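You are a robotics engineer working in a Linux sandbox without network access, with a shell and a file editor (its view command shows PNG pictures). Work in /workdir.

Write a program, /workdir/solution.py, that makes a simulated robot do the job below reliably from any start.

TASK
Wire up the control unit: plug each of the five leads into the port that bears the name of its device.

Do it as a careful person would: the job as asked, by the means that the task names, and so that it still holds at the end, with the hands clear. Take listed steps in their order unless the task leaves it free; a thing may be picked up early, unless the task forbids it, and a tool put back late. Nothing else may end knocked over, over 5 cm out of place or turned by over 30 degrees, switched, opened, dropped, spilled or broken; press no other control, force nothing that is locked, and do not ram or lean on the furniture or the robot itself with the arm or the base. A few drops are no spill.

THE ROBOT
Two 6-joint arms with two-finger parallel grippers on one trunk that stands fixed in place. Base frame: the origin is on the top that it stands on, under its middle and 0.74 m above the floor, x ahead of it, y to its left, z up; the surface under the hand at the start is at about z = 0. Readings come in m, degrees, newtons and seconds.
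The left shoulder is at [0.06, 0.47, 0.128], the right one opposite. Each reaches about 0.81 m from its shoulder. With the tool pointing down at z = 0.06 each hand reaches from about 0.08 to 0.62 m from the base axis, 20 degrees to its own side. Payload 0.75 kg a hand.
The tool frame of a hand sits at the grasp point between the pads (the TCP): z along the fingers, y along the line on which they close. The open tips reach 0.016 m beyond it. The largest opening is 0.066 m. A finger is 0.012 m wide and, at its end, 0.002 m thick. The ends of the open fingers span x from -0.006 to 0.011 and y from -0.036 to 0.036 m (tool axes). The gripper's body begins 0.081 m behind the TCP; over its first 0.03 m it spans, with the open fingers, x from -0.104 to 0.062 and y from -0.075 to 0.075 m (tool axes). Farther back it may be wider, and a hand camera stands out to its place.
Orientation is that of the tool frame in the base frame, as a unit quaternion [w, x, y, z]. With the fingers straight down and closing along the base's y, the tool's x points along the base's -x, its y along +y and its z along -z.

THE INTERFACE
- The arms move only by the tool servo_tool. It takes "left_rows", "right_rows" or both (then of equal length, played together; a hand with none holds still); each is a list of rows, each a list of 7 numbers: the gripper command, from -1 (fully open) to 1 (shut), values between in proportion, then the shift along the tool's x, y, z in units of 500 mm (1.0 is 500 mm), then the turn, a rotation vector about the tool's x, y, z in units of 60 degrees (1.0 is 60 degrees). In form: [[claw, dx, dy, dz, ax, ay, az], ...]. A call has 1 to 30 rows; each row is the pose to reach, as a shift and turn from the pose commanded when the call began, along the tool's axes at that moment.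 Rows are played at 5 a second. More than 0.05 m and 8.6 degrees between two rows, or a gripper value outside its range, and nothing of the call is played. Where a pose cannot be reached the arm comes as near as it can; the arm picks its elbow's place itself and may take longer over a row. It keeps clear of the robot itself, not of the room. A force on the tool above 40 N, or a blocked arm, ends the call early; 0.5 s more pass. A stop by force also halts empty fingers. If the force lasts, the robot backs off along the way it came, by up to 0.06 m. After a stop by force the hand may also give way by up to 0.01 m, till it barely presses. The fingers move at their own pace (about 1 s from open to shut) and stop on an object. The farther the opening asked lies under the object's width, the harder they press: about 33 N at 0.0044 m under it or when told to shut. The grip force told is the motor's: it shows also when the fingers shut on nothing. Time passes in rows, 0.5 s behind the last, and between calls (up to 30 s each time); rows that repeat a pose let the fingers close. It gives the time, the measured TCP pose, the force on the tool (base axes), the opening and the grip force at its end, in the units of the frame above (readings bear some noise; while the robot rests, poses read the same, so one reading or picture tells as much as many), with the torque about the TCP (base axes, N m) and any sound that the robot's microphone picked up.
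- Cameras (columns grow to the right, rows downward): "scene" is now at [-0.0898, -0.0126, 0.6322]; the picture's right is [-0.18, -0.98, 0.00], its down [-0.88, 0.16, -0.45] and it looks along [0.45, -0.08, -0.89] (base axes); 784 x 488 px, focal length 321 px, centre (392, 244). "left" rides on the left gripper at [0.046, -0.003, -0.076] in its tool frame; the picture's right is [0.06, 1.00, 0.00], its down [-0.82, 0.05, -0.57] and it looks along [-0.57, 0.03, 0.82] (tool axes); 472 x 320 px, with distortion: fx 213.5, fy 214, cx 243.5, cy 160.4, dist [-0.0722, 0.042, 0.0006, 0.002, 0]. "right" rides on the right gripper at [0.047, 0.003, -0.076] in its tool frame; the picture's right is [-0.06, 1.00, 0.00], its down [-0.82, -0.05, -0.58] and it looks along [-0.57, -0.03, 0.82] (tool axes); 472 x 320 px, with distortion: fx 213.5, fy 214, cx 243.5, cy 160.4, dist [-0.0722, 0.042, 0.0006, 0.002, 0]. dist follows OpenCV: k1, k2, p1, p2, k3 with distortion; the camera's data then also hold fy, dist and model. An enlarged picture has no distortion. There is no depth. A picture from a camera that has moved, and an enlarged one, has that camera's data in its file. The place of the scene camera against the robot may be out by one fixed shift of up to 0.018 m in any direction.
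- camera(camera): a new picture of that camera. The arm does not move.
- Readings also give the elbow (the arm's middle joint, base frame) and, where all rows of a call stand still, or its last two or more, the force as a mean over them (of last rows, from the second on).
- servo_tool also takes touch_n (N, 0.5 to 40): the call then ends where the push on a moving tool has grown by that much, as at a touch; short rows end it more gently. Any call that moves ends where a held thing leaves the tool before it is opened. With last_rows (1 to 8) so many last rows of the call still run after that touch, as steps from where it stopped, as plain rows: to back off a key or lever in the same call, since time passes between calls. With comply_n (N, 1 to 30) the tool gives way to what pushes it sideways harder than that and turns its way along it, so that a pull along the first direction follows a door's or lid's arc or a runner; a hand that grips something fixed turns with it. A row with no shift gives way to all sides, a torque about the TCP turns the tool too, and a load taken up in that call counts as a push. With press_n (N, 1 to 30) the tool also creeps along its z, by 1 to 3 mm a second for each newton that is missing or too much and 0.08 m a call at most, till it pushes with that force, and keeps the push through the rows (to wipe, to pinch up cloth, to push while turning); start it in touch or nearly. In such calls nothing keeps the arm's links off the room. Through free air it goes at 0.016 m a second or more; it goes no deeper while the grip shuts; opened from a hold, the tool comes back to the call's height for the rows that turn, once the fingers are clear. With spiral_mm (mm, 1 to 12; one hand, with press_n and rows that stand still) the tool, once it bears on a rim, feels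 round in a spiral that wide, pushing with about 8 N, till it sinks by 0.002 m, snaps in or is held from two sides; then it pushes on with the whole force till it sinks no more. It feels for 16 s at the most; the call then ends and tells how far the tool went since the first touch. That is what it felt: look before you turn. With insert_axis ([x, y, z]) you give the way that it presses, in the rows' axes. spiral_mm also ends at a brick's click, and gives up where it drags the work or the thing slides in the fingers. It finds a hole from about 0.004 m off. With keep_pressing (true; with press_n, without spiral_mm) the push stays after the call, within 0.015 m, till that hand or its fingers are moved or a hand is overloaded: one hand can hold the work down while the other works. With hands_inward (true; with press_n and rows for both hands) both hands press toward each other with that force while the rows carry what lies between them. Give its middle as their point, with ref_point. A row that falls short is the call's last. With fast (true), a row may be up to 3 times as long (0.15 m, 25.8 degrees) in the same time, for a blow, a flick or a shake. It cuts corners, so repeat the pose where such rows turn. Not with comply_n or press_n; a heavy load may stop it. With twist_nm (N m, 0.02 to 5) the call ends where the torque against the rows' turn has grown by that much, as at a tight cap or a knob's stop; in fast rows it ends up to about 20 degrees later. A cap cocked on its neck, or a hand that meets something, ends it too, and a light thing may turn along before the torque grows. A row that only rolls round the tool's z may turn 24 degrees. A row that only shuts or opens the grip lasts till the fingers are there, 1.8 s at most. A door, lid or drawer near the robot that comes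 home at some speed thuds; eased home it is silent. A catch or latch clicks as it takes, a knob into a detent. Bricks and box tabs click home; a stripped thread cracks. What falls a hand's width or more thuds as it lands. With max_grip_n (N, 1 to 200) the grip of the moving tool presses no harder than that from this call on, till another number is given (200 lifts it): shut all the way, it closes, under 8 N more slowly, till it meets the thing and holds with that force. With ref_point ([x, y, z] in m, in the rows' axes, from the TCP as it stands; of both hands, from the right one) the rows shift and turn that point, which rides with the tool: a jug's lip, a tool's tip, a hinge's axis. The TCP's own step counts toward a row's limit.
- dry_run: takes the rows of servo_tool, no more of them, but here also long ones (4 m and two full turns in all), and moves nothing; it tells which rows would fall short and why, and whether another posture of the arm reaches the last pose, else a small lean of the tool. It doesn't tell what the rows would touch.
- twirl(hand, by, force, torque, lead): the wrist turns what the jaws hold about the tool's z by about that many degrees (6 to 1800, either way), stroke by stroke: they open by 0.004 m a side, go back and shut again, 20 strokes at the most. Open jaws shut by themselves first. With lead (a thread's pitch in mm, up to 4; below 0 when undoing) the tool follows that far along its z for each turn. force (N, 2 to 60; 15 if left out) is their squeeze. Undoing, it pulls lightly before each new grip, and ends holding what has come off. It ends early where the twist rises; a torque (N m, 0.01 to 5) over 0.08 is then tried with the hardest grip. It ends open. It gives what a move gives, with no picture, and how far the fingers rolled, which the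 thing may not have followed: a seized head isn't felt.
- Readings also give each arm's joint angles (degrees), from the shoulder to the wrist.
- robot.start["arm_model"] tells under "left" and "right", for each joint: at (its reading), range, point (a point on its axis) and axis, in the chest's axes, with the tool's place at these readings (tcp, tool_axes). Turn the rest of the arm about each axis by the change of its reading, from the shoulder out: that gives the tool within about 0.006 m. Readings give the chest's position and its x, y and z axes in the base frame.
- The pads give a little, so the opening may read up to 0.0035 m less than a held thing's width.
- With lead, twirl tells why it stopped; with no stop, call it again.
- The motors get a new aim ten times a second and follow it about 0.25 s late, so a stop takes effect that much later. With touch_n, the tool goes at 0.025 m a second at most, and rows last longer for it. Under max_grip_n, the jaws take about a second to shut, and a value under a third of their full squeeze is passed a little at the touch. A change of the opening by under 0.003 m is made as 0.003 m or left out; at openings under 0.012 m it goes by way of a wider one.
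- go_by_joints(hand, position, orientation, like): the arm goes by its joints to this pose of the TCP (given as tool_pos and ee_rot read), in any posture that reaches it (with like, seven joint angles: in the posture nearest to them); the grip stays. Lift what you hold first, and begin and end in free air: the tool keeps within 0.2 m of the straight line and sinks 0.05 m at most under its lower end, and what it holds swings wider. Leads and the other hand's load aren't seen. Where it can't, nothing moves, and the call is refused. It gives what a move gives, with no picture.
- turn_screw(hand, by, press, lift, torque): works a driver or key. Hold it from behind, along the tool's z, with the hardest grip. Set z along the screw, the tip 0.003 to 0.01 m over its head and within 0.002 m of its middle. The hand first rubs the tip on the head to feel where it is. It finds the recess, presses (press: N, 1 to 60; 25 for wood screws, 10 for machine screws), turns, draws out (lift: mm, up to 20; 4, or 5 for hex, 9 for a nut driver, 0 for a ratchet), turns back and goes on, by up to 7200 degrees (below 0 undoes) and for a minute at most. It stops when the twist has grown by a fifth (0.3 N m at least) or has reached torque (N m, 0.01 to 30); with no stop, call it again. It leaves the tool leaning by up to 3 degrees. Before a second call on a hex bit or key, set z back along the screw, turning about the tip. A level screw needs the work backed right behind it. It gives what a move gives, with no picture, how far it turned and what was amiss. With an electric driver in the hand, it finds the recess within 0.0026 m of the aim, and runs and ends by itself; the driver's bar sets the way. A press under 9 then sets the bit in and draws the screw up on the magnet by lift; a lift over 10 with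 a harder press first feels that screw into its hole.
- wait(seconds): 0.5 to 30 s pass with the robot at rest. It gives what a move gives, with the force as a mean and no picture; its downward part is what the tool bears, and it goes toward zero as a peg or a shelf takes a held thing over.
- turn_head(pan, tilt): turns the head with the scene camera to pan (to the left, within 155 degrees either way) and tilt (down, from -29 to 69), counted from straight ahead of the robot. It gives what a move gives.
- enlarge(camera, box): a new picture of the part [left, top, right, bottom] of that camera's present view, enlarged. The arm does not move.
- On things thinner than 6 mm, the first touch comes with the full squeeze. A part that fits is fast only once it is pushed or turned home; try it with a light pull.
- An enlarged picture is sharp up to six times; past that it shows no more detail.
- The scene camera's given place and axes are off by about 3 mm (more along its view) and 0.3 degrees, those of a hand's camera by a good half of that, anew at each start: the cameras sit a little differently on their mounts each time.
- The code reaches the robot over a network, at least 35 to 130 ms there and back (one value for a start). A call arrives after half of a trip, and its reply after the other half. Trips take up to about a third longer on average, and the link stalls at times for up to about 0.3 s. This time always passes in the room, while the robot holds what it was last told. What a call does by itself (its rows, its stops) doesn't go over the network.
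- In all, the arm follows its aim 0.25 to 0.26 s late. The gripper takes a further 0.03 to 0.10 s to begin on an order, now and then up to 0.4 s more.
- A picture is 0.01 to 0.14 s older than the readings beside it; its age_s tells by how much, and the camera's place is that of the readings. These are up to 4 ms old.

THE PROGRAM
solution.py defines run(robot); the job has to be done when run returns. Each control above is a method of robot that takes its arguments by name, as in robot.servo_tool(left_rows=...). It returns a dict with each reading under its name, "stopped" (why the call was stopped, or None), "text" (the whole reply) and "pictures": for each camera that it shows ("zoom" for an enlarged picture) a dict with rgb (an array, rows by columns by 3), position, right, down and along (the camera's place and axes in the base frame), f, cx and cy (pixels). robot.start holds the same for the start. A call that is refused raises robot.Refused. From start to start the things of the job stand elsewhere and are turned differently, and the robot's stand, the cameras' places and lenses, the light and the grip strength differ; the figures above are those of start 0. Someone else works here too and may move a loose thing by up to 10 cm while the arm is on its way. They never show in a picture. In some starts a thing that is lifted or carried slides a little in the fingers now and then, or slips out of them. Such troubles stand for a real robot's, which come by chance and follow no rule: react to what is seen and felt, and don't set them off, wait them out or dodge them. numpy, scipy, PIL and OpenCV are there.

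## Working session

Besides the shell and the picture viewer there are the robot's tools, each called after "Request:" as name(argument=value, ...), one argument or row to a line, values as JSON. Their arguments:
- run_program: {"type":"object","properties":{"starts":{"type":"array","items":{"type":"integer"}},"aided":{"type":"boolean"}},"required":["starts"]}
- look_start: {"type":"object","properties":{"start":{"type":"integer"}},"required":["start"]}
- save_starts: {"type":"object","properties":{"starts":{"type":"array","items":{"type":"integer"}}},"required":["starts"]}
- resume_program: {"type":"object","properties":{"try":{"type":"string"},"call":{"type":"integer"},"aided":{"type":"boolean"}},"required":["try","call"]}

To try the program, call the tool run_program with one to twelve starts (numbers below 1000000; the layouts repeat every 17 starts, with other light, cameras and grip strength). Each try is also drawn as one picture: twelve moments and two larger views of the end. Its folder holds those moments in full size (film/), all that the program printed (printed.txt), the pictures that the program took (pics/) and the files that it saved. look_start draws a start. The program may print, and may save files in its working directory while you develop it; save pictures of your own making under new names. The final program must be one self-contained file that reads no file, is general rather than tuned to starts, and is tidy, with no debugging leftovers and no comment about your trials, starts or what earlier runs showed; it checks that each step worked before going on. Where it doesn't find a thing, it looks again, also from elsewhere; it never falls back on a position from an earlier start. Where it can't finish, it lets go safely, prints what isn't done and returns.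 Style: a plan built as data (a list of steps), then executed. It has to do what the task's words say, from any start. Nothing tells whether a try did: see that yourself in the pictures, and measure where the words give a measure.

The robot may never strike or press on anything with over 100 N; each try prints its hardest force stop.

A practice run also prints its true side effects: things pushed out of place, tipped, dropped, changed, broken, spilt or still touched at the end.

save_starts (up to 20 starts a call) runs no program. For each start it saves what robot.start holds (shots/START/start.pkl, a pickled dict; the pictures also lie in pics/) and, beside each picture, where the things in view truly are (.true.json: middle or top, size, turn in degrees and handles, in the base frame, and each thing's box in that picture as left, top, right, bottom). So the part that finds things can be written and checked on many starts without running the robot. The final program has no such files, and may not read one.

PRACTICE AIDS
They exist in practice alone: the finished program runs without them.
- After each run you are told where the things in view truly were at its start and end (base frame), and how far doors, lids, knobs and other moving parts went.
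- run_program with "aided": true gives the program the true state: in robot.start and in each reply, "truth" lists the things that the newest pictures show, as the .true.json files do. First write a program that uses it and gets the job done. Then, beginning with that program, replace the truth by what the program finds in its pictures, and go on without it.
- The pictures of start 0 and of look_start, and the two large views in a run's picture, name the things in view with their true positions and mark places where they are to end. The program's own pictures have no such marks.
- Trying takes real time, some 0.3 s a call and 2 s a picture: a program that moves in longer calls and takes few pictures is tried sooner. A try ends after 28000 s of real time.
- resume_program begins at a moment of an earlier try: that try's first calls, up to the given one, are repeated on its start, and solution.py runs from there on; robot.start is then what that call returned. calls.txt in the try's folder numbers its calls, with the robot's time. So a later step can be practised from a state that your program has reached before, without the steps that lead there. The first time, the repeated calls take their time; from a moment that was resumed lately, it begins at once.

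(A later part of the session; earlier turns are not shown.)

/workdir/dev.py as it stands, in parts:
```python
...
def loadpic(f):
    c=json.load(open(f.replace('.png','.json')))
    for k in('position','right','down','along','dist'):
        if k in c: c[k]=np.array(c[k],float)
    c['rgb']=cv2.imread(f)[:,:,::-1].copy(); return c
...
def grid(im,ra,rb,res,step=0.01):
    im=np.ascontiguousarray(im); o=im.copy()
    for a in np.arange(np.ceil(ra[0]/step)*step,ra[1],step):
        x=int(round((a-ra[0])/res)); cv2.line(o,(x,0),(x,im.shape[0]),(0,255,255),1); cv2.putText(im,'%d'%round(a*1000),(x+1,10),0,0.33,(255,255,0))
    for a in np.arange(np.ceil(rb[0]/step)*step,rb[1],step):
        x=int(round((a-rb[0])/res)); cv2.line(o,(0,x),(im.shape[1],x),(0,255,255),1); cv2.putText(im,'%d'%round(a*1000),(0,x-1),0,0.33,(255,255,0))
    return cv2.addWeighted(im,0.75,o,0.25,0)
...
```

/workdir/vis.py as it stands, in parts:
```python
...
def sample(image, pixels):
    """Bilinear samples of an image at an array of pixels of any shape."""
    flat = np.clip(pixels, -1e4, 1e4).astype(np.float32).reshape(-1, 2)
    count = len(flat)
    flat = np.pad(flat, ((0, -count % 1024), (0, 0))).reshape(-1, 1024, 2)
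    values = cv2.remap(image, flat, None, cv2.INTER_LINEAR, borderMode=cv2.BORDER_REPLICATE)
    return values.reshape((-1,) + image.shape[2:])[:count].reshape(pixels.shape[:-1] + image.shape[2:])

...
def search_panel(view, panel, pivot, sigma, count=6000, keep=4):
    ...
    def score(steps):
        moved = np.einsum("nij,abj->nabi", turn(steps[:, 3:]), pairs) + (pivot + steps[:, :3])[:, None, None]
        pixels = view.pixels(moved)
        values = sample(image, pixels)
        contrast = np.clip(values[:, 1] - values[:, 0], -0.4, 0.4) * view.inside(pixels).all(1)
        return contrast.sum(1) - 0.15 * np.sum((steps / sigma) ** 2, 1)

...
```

View /workdir/view/a.png

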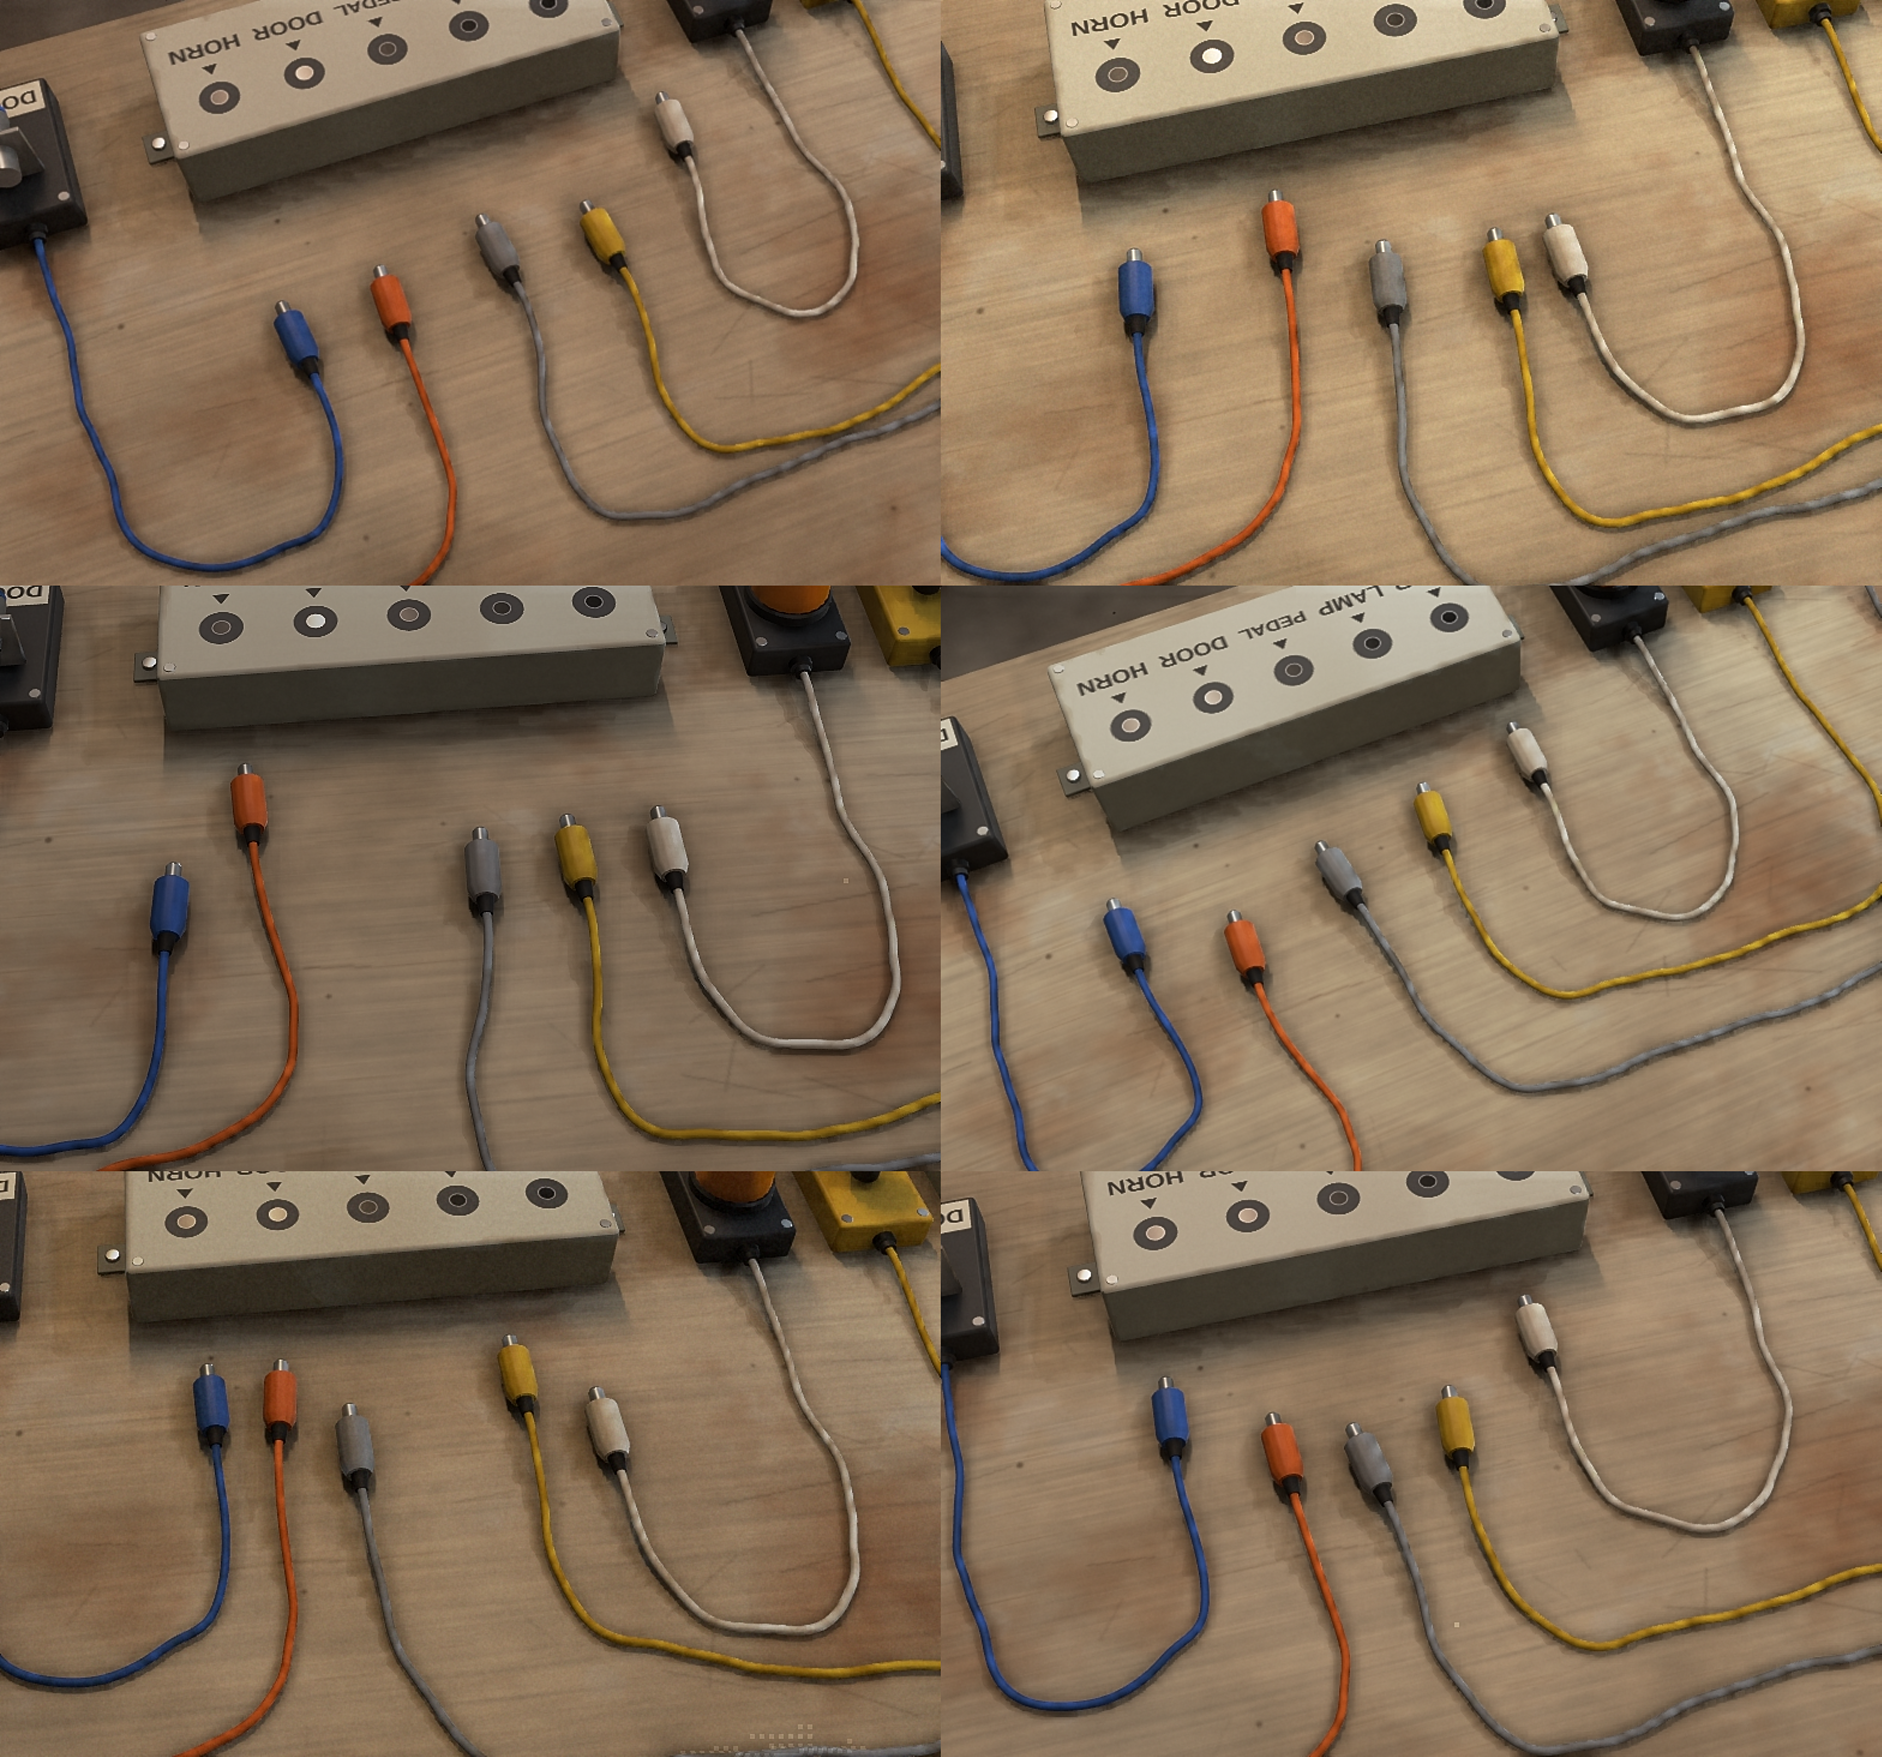

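```bash
cd /workdir && mkdir -p src && cat > src/a_geo.py <<'E'
"""Plug each of the five leads into the port of the control unit that bears its device's name."""

from collections import namedtuple
from functools import cached_property

import cv2
import numpy as np
from scipy import ndimage
from scipy.optimize import linear_sum_assignment
from scipy.spatial.transform import Rotation

MM = 1e-3
DEG = np.pi / 180
AHEAD, LEFT, UP = np.eye(3)
inv, norm = np.linalg.inv, np.linalg.norm


class Trouble(Exception):
    """A step did not have the result it was meant to have."""


# ---------------------------------------------------------------- geometry

def unit(vectors):
    return vectors / np.maximum(norm(vectors, axis=-1, keepdims=True), 1e-12)


def dot(a, b):
    return np.sum(a * b, -1, keepdims=True)


def turn(vector):
    return Rotation.from_rotvec(vector).as_matrix()


def turn_of(matrix):
    return Rotation.from_matrix(matrix).as_rotvec()


def frame(axes=np.eye(3), origin=(0, 0, 0)):
    pose = np.eye(4)
    pose[:3, :3], pose[:3, 3] = axes, origin
    return pose


def shift(offset):
    return frame(origin=offset)


def level_frame(origin, heading):
    return frame(turn(heading * UP), origin)


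def heading_of(direction):
    return np.arctan2(direction[1], direction[0])


def apply(pose, points):
    return np.asarray(points) @ pose[:3, :3].T + pose[:3, 3]


def nudge(step, pivot):
    """The motion made of the shift step[:3] and the turn step[3:] about the pivot."""
    axes = turn(step[3:])
    return frame(axes, pivot - axes @ pivot + step[:3])


def gap(start, goal):
    """The shift and turn that take one pose to another."""
    return np.r_[goal[:3, 3] - start[:3, 3], turn_of(goal[:3, :3] @ start[:3, :3].T)]


# ---------------------------------------------------------------- pictures

class View:
    """An undistorted picture with its camera."""

    def __init__(self, picture):
        self.rgb = np.asarray(picture["rgb"], np.float32)
        self.colour = np.log(self.rgb + 12)
        self.grey = np.log(self.rgb.mean(2) + 12)
        u, _, vt = np.linalg.svd(np.column_stack([picture[k] for k in ("right", "down", "along")]))
        self.pose = frame(u @ vt, picture["position"])
        self.f = float(picture["f"])
        self.centre = np.array([picture["cx"], picture["cy"]]) - 0.5
        self.size = np.array(self.grey.shape[::-1])

    def pixels(self, points):
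        """Where points given in the camera's frame appear."""
        return self.centre + self.f * points[..., :2] / np.maximum(points[..., 2:], MM)

    def inside(self, pixels, margin=2):
        return np.all((pixels >= margin) & (pixels <= self.size - 1 - margin), axis=-1)

    def scale(self, points):
        """Pixels to the millimetre at these points."""
        return MM * self.f / np.median(abs(points[..., 2]))

    def flattened(self, image, plane, xs, ys):
        """The image as seen square-on to a plane in the camera's frame, and which of it is in view."""
        points = apply(plane, np.stack(np.broadcast_arrays(xs[None, :], ys[:, None], 0.0), -1))
        pixels = self.pixels(points)
        blur = max(0.3, 0.4 * abs(xs[1] - xs[0]) / MM * self.scale(points))
        return sample(cv2.GaussianBlur(image, (0, 0), blur), pixels), self.inside(pixels, 0)


def sample(image, pixels):
    """Bilinear samples of an image at an array of pixels of any shape."""
    flat = np.clip(pixels, -1e4, 1e4).astype(np.float32).reshape(-1, 2)
    count = len(flat)
    flat = np.pad(flat, ((0, -count % 1024), (0, 0))).reshape(-1, 1024, 2)
    values = cv2.remap(image, flat, None, cv2.INTER_LINEAR, borderMode=cv2.BORDER_REPLICATE)
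    return values.reshape((-1,) + image.shape[2:])[:count].reshape(pixels.shape[:-1] + image.shape[2:])


def hue_stressed(colours):
    """Colours in a space where a change of hue counts for more than one of brightness."""
    grey = colours.mean(-1, keepdims=True)
    return grey / np.sqrt(3) + (colours - grey)


def climb(score, seeds, sigma, spreads=(0.4, 0.25, 0.15, 0.1, 0.05), tries=50):
    """Improve each seed by random steps that shrink; gives the results and their scores, best first."""
    rng = np.random.default_rng(0)
    for spread in spreads:
        trials = seeds[:, None] + rng.normal(size=(len(seeds), tries, len(sigma))) * sigma * spread
        trials[:, 0] = seeds
        scores = score(trials.reshape(-1, len(sigma))).reshape(len(seeds), tries)
        seeds = trials[np.arange(len(seeds)), scores.argmax(1)]
    order = np.argsort(-scores.max(1))
    return seeds[order], scores.max(1)[order]


def best_guesses(score, sigma, count, keep):
    guesses = np.random.default_rng(0).normal(size=(count, len(sigma))) * sigma
    guesses[0] = 0
    return guesses[np.argsort(-score(guesses))[:keep]]


def edge_slopes(image, pixels, normals, reach):
    """The slope of the image across each edge, at half-pixel steps within the reach."""
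    offsets = np.arange(-reach - 1, reach + 1.01, 0.5)
    tangents = normals[:, ::-1] * [1, -1]
    line = pixels[:, None] + offsets[:, None] * normals[:, None]
    values = sum(sample(image, line + t * tangents[:, None]) for t in (-1, 0, 1)) / 3
    return offsets[2:-2], (values[:, 4:] + values[:, 3:-1] - values[:, 1:-3] - values[:, :-4]) / 2


def edge_peaks(offsets, strength):
    """The offset and strength of the clearest edge in each row, nearer ones being preferred."""
    rows = np.arange(len(strength))
    best = np.argmax(strength * np.exp(-0.5 * (offsets / offsets[-1]) ** 2), 1)
    inner = np.clip(best, 1, len(offsets) - 2)
    a, b, c = (strength[rows, inner + k] for k in (-1, 0, 1))
    between = np.clip(0.5 * (a - c) / np.minimum(a - 2 * b + c, -1e-6), -1, 1)
    return offsets[inner] + 0.5 * between, np.where(best == inner, b, 0)


def edge_normals(view, points, tangents):
    pixels = view.pixels(points)
    return pixels, unit(view.pixels(points + 1e-4 * tangents) - pixels)[..., ::-1] * [1, -1]


def robust_step(jacobian, residual, weight, scale, prior_step, prior_sigma):
    """A least-squares step that ignores outliers and leans on a prior."""
    step = np.zeros(jacobian.shape[1])
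    for widen in (4, 2, 1.4, 1, 1):
        error = (residual - jacobian @ step) / (scale * widen)
        w = weight / (1 + error ** 2) ** 2 / scale ** 2
        hessian = jacobian.T @ (w[:, None] * jacobian) + np.diag(prior_sigma ** -2.0)
        step = np.linalg.solve(hessian, jacobian.T @ (w * residual) + prior_step / prior_sigma ** 2)
    return step


def fit_edges(views, outline, strength, sigma, reaches, state=None):
    """Fit a model's edges to pictures from one camera.

    outline(state) gives edge points and tangents in the camera's frame; strength(view, pixels, normals,
    reach, shown) gives offsets and how edge-like each is, from 0 to 1; reaches are in mm.
    Gives the state and, for each point, whether it is in view and whether an edge lies on it."""
    state = np.zeros(len(sigma)) if state is None else np.array(state)
    for reach_mm in reaches:
        points, tangents = outline(state)
        moved = np.array([outline(state + 1e-5 * e)[0] for e in np.eye(len(sigma))])
        parts, seen, found = [], np.zeros(len(points), bool), np.zeros(len(points), bool)
        for view in views:
            pixels, normals = edge_normals(view, points, tangents)
            shown = view.inside(pixels, 3)
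            if not shown.any():
                continue
            pixels, normals, per_mm = pixels[shown], normals[shown], view.scale(points[shown])
            reach = max(2.0, np.ceil(reach_mm * per_mm))
            offset, level = edge_peaks(*strength(view, pixels, normals, reach, shown))
            jacobian = np.sum((view.pixels(moved[:, shown]) - pixels) * normals, -1).T / 1e-5
            weight = np.clip((level - 0.1) / 0.25, 0, 1)
            parts.append((jacobian, offset, weight, np.full(len(offset), max(0.5, reach / 4))))
            seen |= shown
            found[shown] |= (weight > 0.3) & (abs(offset) < max(1.0, 0.3 * per_mm))
        if not parts:
            break
        state += robust_step(*(np.concatenate(p) for p in zip(*parts)), -state, sigma)
    return state, seen, found


E
cat > src/b_panel.py <<'E'
# ---------------------------------------------------------------- the control unit
# Its frame lies on the middle port, with x toward the names and y along the row of ports.

PORTS, PITCH, RING_RADIUS, UNIT_TOP = 5, 56 * MM, 13.05 * MM, 50 * MM
ARROW = np.array([[19.9, 0, 0], [28.1, -5.3, 0], [28.1, 5.3, 0]]) * MM


def port_centre(port):
    return (port - PORTS // 2) * PITCH * LEFT


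def spokes(count):
    angle = np.linspace(0, 2 * np.pi, count, endpoint=False)
    return np.column_stack([np.cos(angle), np.sin(angle), 0 * angle])


def at_every_port(points):
    return np.vstack([points + port_centre(port) for port in range(PORTS)])


def panel_edges():
    """Points and tangents on the outlines of the rings and arrows, dark lying on the same side of each."""
    points, tangents = [RING_RADIUS * spokes(48)], [np.cross(spokes(48), UP)]
    for a, b in zip(ARROW, np.roll(ARROW, -1, 0)):
        points.append(a + np.outer([0.3, 0.5, 0.7], b - a))
        tangents.append(np.tile(unit(a - b), (3, 1)))
    return at_every_port(np.vstack(points)), np.tile(np.vstack(tangents), (PORTS, 1))


PANEL_POINTS, PANEL_TANGENTS = panel_edges()
PANEL_DARK = at_every_port(np.vstack([9.5 * MM * spokes(10), ARROW.mean(0), ARROW.mean(0)]))
PANEL_LIGHT = at_every_port(np.vstack([17 * MM * spokes(10), ARROW.mean(0) + np.outer([-9, 9], MM * LEFT)]))


def fit_panel(views, panel, pivot, sigma):
    """Refine the unit's pose in the camera's frame; also gives how much of each port's outline was found."""
    def outline(state):
        pose = nudge(state, pivot) @ panel
        return apply(pose, PANEL_POINTS), PANEL_TANGENTS @ pose[:3, :3].T

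    def dark_to_light(view, pixels, normals, reach, shown):
        offsets, slope = edge_slopes(view.grey, pixels, normals, reach)
        return offsets, 1.5 * slope

    state, _, found = fit_edges(views, outline, dark_to_light, sigma, (3, 2, 1, 0.5, 0.5))
    return nudge(state, pivot) @ panel, found.reshape(PORTS, -1).mean(1)


def search_panel(views, panel, pivot, sigma):
    """Like fit_panel, for a pose that is known only roughly."""
    view = views[0]
    pairs = apply(panel, np.stack([PANEL_DARK, PANEL_LIGHT])) - pivot
    image = cv2.GaussianBlur(view.grey, (0, 0), 1.0)

    def score(steps):
        moved = np.einsum("nij,abj->nabi", turn(steps[:, 3:]), pairs) + (pivot + steps[:, :3])[:, None, None]
        pixels = view.pixels(moved)
        values = sample(image, pixels)
        contrast = np.clip(values[:, 1] - values[:, 0], -0.4, 0.4) * view.inside(pixels).all(1)
        return contrast.sum(1) - 0.15 * np.sum((steps / sigma) ** 2, 1)

    steps, _ = climb(score, best_guesses(score, sigma, 6000, 40), sigma)
    fits = [fit_panel(views, nudge(step, pivot) @ panel, pivot, sigma) for step in steps[:4]]
    return max(fits, key=lambda fit: fit[1].sum())


def spot_unit(view):
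    """The unit's rough pose in the base frame, as the best row of five dark rings in a wide picture."""
    step = 2 * MM
    xs, ys = np.arange(0.2, 0.8, step), np.arange(-0.45, 0.45, step)
    grey, _ = view.flattened(view.grey, inv(view.pose) @ shift(UNIT_TOP * UP), xs, ys)
    radius = np.hypot(*np.mgrid[-10:11, -10:11]) * step

    def ring_mean(image, inner, outer):
        ring = ((radius > inner * MM) & (radius < outer * MM)).astype(np.float32)
        return cv2.filter2D(image, -1, ring / ring.sum())

    around = ring_mean(grey, 15, 19)
    unevenness = np.sqrt(np.maximum(ring_mean(grey ** 2, 15, 19) - around ** 2, 0))
    ringness = around - ring_mean(grey, 6, 11.5) - unevenness
    rows = []
    for heading in np.arange(-60, 61, 1.5) * DEG:
        offsets = at_every_port(np.zeros(3)) @ turn(heading * UP).T / step
        total = sum(ndimage.shift(ringness, -offset[1::-1], order=0, cval=-1) for offset in offsets)
        row, column = np.unravel_index(total.argmax(), total.shape)
        rows.append((total.max(), xs[column], ys[row], heading))
    _, x, y, heading = max(rows)
    return level_frame([x, y, UNIT_TOP], heading)


E
cat > src/c_plug.py <<'E'
# ---------------------------------------------------------------- the plugs
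# A plug is placed by its tip and its axis, which points from the lead to the tip.

BODY_RADIUS, BARREL_LENGTH, TIP_TO_MIDDLE, TIP_TO_BOOT = 9.3 * MM, 12 * MM, 28 * MM, 51 * MM
# Its outline, as (mm from the tip, radius in mm): stretches of the side with their numbers of points, and rims.
PLUG_SIDES = [((2.2, 4.4), (10.0, 4.4), 8), ((14.5, 9.3), (39.0, 9.3), 14),
              ((41.0, 8.95), (45.0, 7.35), 3), ((47.5, 4.7), (55.0, 3.65), 5)]
PLUG_RIMS = [(0.0, 3.0, 3.0), (13.0, 9.4, 9.4), (46.0, 7.0, 4.9), (56.0, 3.5, 2.3)]
PLUG_PARTS = np.repeat(np.arange(12), [n for *_, n in PLUG_SIDES for _ in "lr"] + [7] * len(PLUG_RIMS))


def plug_axes(tip, axis):
    """The directions from a plug's axis toward the camera and to the side, in the camera's frame."""
    facing = unit(axis * dot(tip, axis) - tip)
    return facing, np.cross(axis, facing)


def plug_outline(tip, axis):
    """Points and tangents on the outline of one or many plugs, in the camera's frame."""
    tip, axis = tip[..., None, :], axis[..., None, :]
    facing, side = plug_axes(tip, axis)
    points, tangents = [], []
    for near, far, count in PLUG_SIDES:
        back, radius = np.linspace(near, far, count).T[..., None] * MM
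        lean = np.minimum(-radius / dot(tip, facing), 1)
        for sign in (-1, 1):
            radial = facing * lean + sign * side * np.sqrt(1 - lean ** 2)
            points.append(tip - back * axis + radius * radial)
            tangents.append(unit((near[0] - far[0]) * axis + (far[1] - near[1]) * radial))
    angle = np.linspace(-0.5, 0.5, 7)[:, None]
    radial = np.cos(angle) * facing + np.sin(angle) * side
    for back, from_front, from_behind in np.array(PLUG_RIMS) * MM:
        points.append(tip - back * axis + np.where(dot(tip, axis) > back, from_behind, from_front) * radial)
        tangents.append(np.cross(axis, radial))
    return np.concatenate(points, -2), np.concatenate(tangents, -2)


def plug_face(tip, axis, backs, across, radius):
    """A grid of points on the side of a plug that faces the camera; lengths in mm."""
    tip, axis = tip[..., None, :], axis[..., None, :]
    facing, side = plug_axes(tip, axis)
    back, aside = (MM * grid.reshape(-1, 1) for grid in np.meshgrid(backs, across))
    return tip - back * axis + aside * side + np.sqrt(np.maximum((radius * MM) ** 2 - aside ** 2, 0)) * facing


def moved_plug(tip, axis, steps):
    """A plug moved by steps: along its axis, sideways, toward the camera, swing and tilt."""
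    facing, side = plug_axes(tip, axis)
    along, aside, nearer, swing, tilt = np.moveaxis(steps, -1, 0)[..., None]
    new_axis = unit(axis + swing * side + tilt * facing)
    return tip + (along - TIP_TO_MIDDLE) * axis + aside * side + nearer * facing + TIP_TO_MIDDLE * new_axis, new_axis


def fit_plug(views, tip, axis, sigma, state=None, reaches=(2, 1.2, 0.7, 0.4, 0.4)):
    """Refine a plug's place in the camera's frame; also gives the share of its outline that was found."""
    def any_contrast(view, pixels, normals, reach, shown):
        offsets, slope = edge_slopes(view.colour, pixels, normals, reach)
        strength = norm(hue_stressed(slope), axis=-1)
        strength /= strength + 0.3
        for part in np.unique(PLUG_PARTS[shown]):
            rows = PLUG_PARTS[shown] == part
            strength[rows] = (strength[rows] + strength[rows].mean(0)) / 2
        return offsets, strength

    state, _, found = fit_edges(views, lambda s: plug_outline(*moved_plug(tip, axis, s)), any_contrast,
                                sigma, reaches, state)
    return (*moved_plug(tip, axis, state), found.mean())


def plug_scorer(view, per_mm):
    """A function that tells how much a picture looks like plugs placed in the given ways."""
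    blur = max(0.7, 0.6 * per_mm)
    colour = hue_stressed(cv2.GaussianBlur(view.colour, (0, 0), blur))
    down, right = (2.5 * blur * slope for slope in np.gradient(colour, axis=(0, 1)))
    tensor = np.stack([(right * right).sum(2), 2 * (right * down).sum(2), (down * down).sum(2)], -1)

    def score(tips, axes):
        pixels, normals = edge_normals(view, *plug_outline(tips, axes))
        slopes = sample(tensor, pixels)
        across = dot(slopes, np.stack([normals[..., 0] ** 2, normals.prod(-1), normals[..., 1] ** 2], -1))[..., 0]
        along = slopes[..., 0] + slopes[..., 2] - across
        edge = np.maximum(np.sqrt(abs(across)) - np.sqrt(abs(along)), 0) * view.inside(pixels)
        body = sample(colour, view.pixels(plug_face(tips, axes, np.linspace(17, 37, 5), [-5, 0, 5], 9.3)))
        boot = sample(colour, view.pixels(plug_face(tips, axes, [49, 53], [-1.5, 1.5], 4.2)))
        darker = np.sqrt(3) * (body.mean((-1, -2)) - boot.mean(-1).max(-1))
        patchy = norm(body.reshape(-1, 3, 5, 3).std(2), axis=-1).mean(-1)
        return (edge / (edge + 0.15)).mean(-1) + 0.3 * np.minimum(darker, 0.5) - 0.5 * np.minimum(patchy, 0.3)

    return score


def plug_tint(view, tip, axis):
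    """The colour of a lying plug's body against that of the surface around it."""
    def colour(backs, across):
        return np.median(sample(view.colour, view.pixels(plug_face(tip, axis, backs, across, 9.3))), 0)

    aside = np.arange(14, 40, 3)
    return colour(np.arange(17, 38, 2), np.arange(-6, 7, 2)) - colour(np.arange(-10, 70, 5), np.r_[aside, -aside])


Sighting = namedtuple("Sighting", "pose tint quality")


def spot_plugs(view, plane, half_size):
    """The plugs that lie on a part of a level plane, found by their black boots; poses are in the base frame."""
    plane = inv(view.pose) @ plane @ shift(BODY_RADIUS * UP)
    xs, ys = (np.arange(-half, half, MM) for half in half_size)
    grey, shown = view.flattened(view.grey, plane, xs, ys)
    dark = cv2.GaussianBlur(grey, (0, 0), 2)
    dark = (cv2.morphologyEx(dark, cv2.MORPH_CLOSE, np.ones((23, 23))) - dark) * shown
    rows, columns = np.nonzero((dark == ndimage.maximum_filter(dark, 7)) & (dark > 0.25))
    if not len(rows):
        return []
    darkest = np.argsort(-dark[rows, columns])[:150]
    scorer = plug_scorer(view, view.scale(plane[:3, 3]))

    def placed(states):
        axes = np.column_stack([np.cos(states[:, 2]), np.sin(states[:, 2]), 0 * states[:, 2]])
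        return apply(plane, states * [1, 1, 0] + TIP_TO_BOOT * axes), axes @ plane[:3, :3].T

    def score(states):
        return scorer(*placed(states))

    states = np.array([(xs[c], ys[r], heading) for r, c in zip(rows[darkest], columns[darkest])
                       for heading in np.arange(0, 360, 6) * DEG])
    states = states[np.argsort(-score(states))[:120]]
    states, scores = climb(score, states, np.array([6 * MM, 6 * MM, 10 * DEG]), (0.4, 0.25, 0.15, 0.1), 25)
    sightings, taken = [], []
    for tip, axis, level in zip(*placed(states), scores):
        middle = tip - TIP_TO_MIDDLE * axis
        if level < 0.3 or any(norm(middle - other) < 15 * MM for other in taken):
            continue
        taken.append(middle)
        tip, axis, share = fit_plug([view], tip, axis, np.array([3 * MM, 3 * MM, 0.5 * MM, 0.1, 0.02]))
        pose = level_frame(apply(view.pose, tip - TIP_TO_MIDDLE * axis), heading_of(view.pose[:3, :3] @ axis))
        sightings.append(Sighting(pose, plug_tint(view, tip, axis), (level, share)))
    return sightings


E
cat > t10.py <<'E'
from dev import loadpic,glob,pickle
import time
exec(''.join(open(f).read() for f in sorted(glob.glob('src/[abc]_*.py'))))
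np.set_printoptions(precision=2,suppress=True,linewidth=200)
U=pickle.load(open('units.pkl','rb')); tints={}
for s in range(17,29):
    f=sorted(glob.glob(f'runs/007_start{s}/pics/*zoom.png')); o,a,sp=U[s]; T=pickle.load(open(f'runs/007_start{s}/truth.pkl','rb'))['truth']
    t0=time.time(); P=spot_unit(View(loadpic(sorted(glob.glob(f'runs/007_start{s}/pics/*scene.png'))[-1])))
    v=View(loadpic(f[0])); Pc=inv(v.pose)@P; Pf,q=fit_panel([v],Pc,Pc[:3,3],np.r_[[0.01]*3,[0.02]*3]); Pf=v.pose@Pf
    print(s,'unit',(Pf[:3,3]-o)*1000,turn_of(Pf[:3,:3])/DEG-[0,0,a/DEG],q,'%.1fs'%(time.time()-t0))
    v=View(loadpic(f[1])); P=level_frame(o*[1,1,0],a)@shift([-0.15,0,0]); t0=time.time(); out=[]
    for g in spot_plugs(v,P,(0.2,0.3)):
        c=g.pose[:3,3]
        n=min((k for k in T if 'plug' in k),key=lambda k:np.linalg.norm(T[k]['centre']-c)); e=(c-T[n]['centre'])[:2]*1000
        out.append('%s %.2f %.2f (%.0f %.0f %.0f)'%(n[0],*g.quality,*e,heading_of(g.pose[:3,0])/DEG-T[n]['yaw']+90) if np.linalg.norm(e)<27 else '-- %.2f %.2f'%g.quality)
        if np.linalg.norm(e)<27: tints.setdefault(n,[]).append(g.tint)
    print('  %.1fs'%(time.time()-t0),' | '.join(out[:8]))
for n,t in tints.items(): print(n,np.mean(t,0),np.std(t,0))
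E
python3 t10.py
```

```text
17 unit [-6.15 -0.27  6.52] [-0.22  0.16 -0.19] [1. 1. 1. 1. 1.] 0.5s
  1.3s b 0.70 0.91 (10 -7 -0) | y 0.68 0.91 (10 -10 -1) | o 0.67 0.85 (9 -8 0) | w 0.63 0.85 (11 -11 2) | g 0.61 0.92 (10 -9 0) | -- 0.41 0.42 | -- 0.40 0.44 | -- 0.39 0.32
18 unit [-7.48 -0.48  8.19] [-0.23 -0.18 -0.22] [1. 1. 1. 1. 1.] 0.4s
  1.2s w 0.73 0.80 (0 10 -0) | o 0.71 0.83 (1 13 0) | b 0.70 0.85 (0 14 0) | y 0.68 0.90 (1 11 0) | g 0.62 0.80 (-1 13 -0) | -- 0.44 0.40 | -- 0.44 0.45 | -- 0.40 0.53
19 unit [ 1.81  0.06 -1.93] [-0.03  0.31 -0.04] [1. 1. 1. 1. 1.] 0.4s
  1.1s o 0.74 0.83 (-11 -3 1) | y 0.73 0.94 (-11 -3 -1) | b 0.71 0.90 (-11 -3 1) | w 0.70 0.83 (-12 -3 -0) | g 0.65 0.95 (-11 -2 1) | -- 0.46 0.57 | -- 0.44 0.51 | -- 0.42 0.44
20 unit [-2.57 -0.3   2.58] [-0.25  0.21 -0.25] [1. 1. 1. 1. 1.] 0.4s
  1.2s y 0.73 0.91 (8 12 0) | b 0.73 0.95 (8 13 -0) | o 0.71 0.95 (7 12 -0) | w 0.71 0.86 (8 11 -0) | g 0.66 0.90 (8 12 0) | y 0.43 0.55 (-10 -24 184) | -- 0.41 0.28 | -- 0.40 0.34
21 unit [-4.7  -0.15  4.91] [-0.08 -0.45 -0.08] [1. 1. 1. 1. 1.] 0.4s
  1.1s b 0.78 0.93 (-6 -1 1) | y 0.78 0.99 (-5 -3 0) | w 0.71 0.80 (-5 -4 -0) | o 0.70 0.98 (-6 -2 1) | g 0.66 0.93 (-6 -3 0) | -- 0.42 0.45 | -- 0.41 0.39 | -- 0.41 0.45
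22 unit [-0.16 -0.03  0.18] [0.15 0.07 0.15] [1. 1. 1. 1. 1.] 0.4s
  1.1s b 0.73 0.95 (5 -5 0) | o 0.72 0.91 (5 -5 0) | y 0.72 0.97 (4 -6 -1) | w 0.72 0.78 (5 -6 0) | g 0.61 0.90 (4 -5 -0) | -- 0.43 0.50 | -- 0.42 0.44 | -- 0.41 0.32
23 unit [-5.33 -0.39  5.34] [-0.21  0.43 -0.22] [1. 1. 1. 1. 1.] 0.4s
  1.3s b 0.72 0.94 (2 -13 0) | y 0.71 0.95 (3 -15 0) | o 0.68 0.91 (2 -14 0) | w 0.67 0.77 (3 -16 -1) | g 0.61 0.83 (2 -14 -0) | -- 0.41 0.44 | -- 0.40 0.56 | -- 0.40 0.40
24 unit [ 1.37  0.17 -1.48] [-0.54  0.43 -0.45] [1. 1. 1. 1. 1.] 0.4s
  1.2s w 0.71 0.92 (10 2 0) | y 0.71 0.93 (9 1 -1) | o 0.67 0.88 (8 1 -0) | b 0.65 0.92 (9 1 -0) | g 0.60 0.94 (9 1 -0) | -- 0.45 0.43 | -- 0.41 0.44 | -- 0.40 0.45
25 unit [-3.38 -0.23  3.52] [-0.12  0.18 -0.1 ] [1. 1. 1. 1. 1.] 0.4s
  1.2s w 0.70 0.88 (-4 12 -1) | y 0.69 0.97 (-5 13 0) | o 0.69 0.92 (-6 13 1) | b 0.68 0.90 (-7 13 0) | g 0.62 0.95 (-5 13 -0) | -- 0.41 0.52 | -- 0.41 0.47 | -- 0.41 0.40
26 unit [-3.16  0.09  3.24] [-0.38  0.36 -0.35] [1. 1. 1. 1. 1.] 0.4s
  1.1s w 0.74 0.93 (12 -6 1) | o 0.72 1.00 (11 -5 -0) | y 0.71 0.93 (11 -6 -0) | b 0.70 0.98 (10 -5 -0) | g 0.60 0.91 (12 -5 0) | -- 0.43 0.58 | -- 0.41 0.36 | -- 0.41 0.50
27 unit [-0.27  0.08  0.3 ] [-0.27  0.57 -0.21] [1. 1. 1. 1. 1.] 0.4s
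  1.2s w 0.73 0.91 (-1 11 -1) | b 0.72 0.95 (-1 11 0) | o 0.72 0.94 (-1 12 -0) | y 0.70 0.98 (-1 10 0) | g 0.63 0.90 (-1 11 -0) | -- 0.43 0.38 | -- 0.40 0.42 | -- 0.40 0.52
28 unit [-4.16 -0.07  4.46] [0.11 0.05 0.11] [1. 1. 1. 1. 1.] 0.4s
  1.0s w 0.73 0.86 (10 -10 -1) | o 0.71 0.97 (10 -8 -0) | b 0.71 0.94 (11 -8 0) | y 0.70 0.95 (10 -9 0) | g 0.65 0.83 (10 -9 -0) | -- 0.43 0.49 | -- 0.41 0.32 | -- 0.40 0.50
blue plug [-0.95 -0.46  0.2 ] [0.05 0.05 0.05]
yellow plug [ 0.06 -0.02 -0.63] [0.15 0.13 0.23]
orange plug [ 0.19 -0.22 -0.58] [0.12 0.14 0.29]
white plug [0.13 0.19 0.26] [0.07 0.07 0.08]
grey plug [-0.21 -0.11  0.03] [0.09 0.07 0.07]
```

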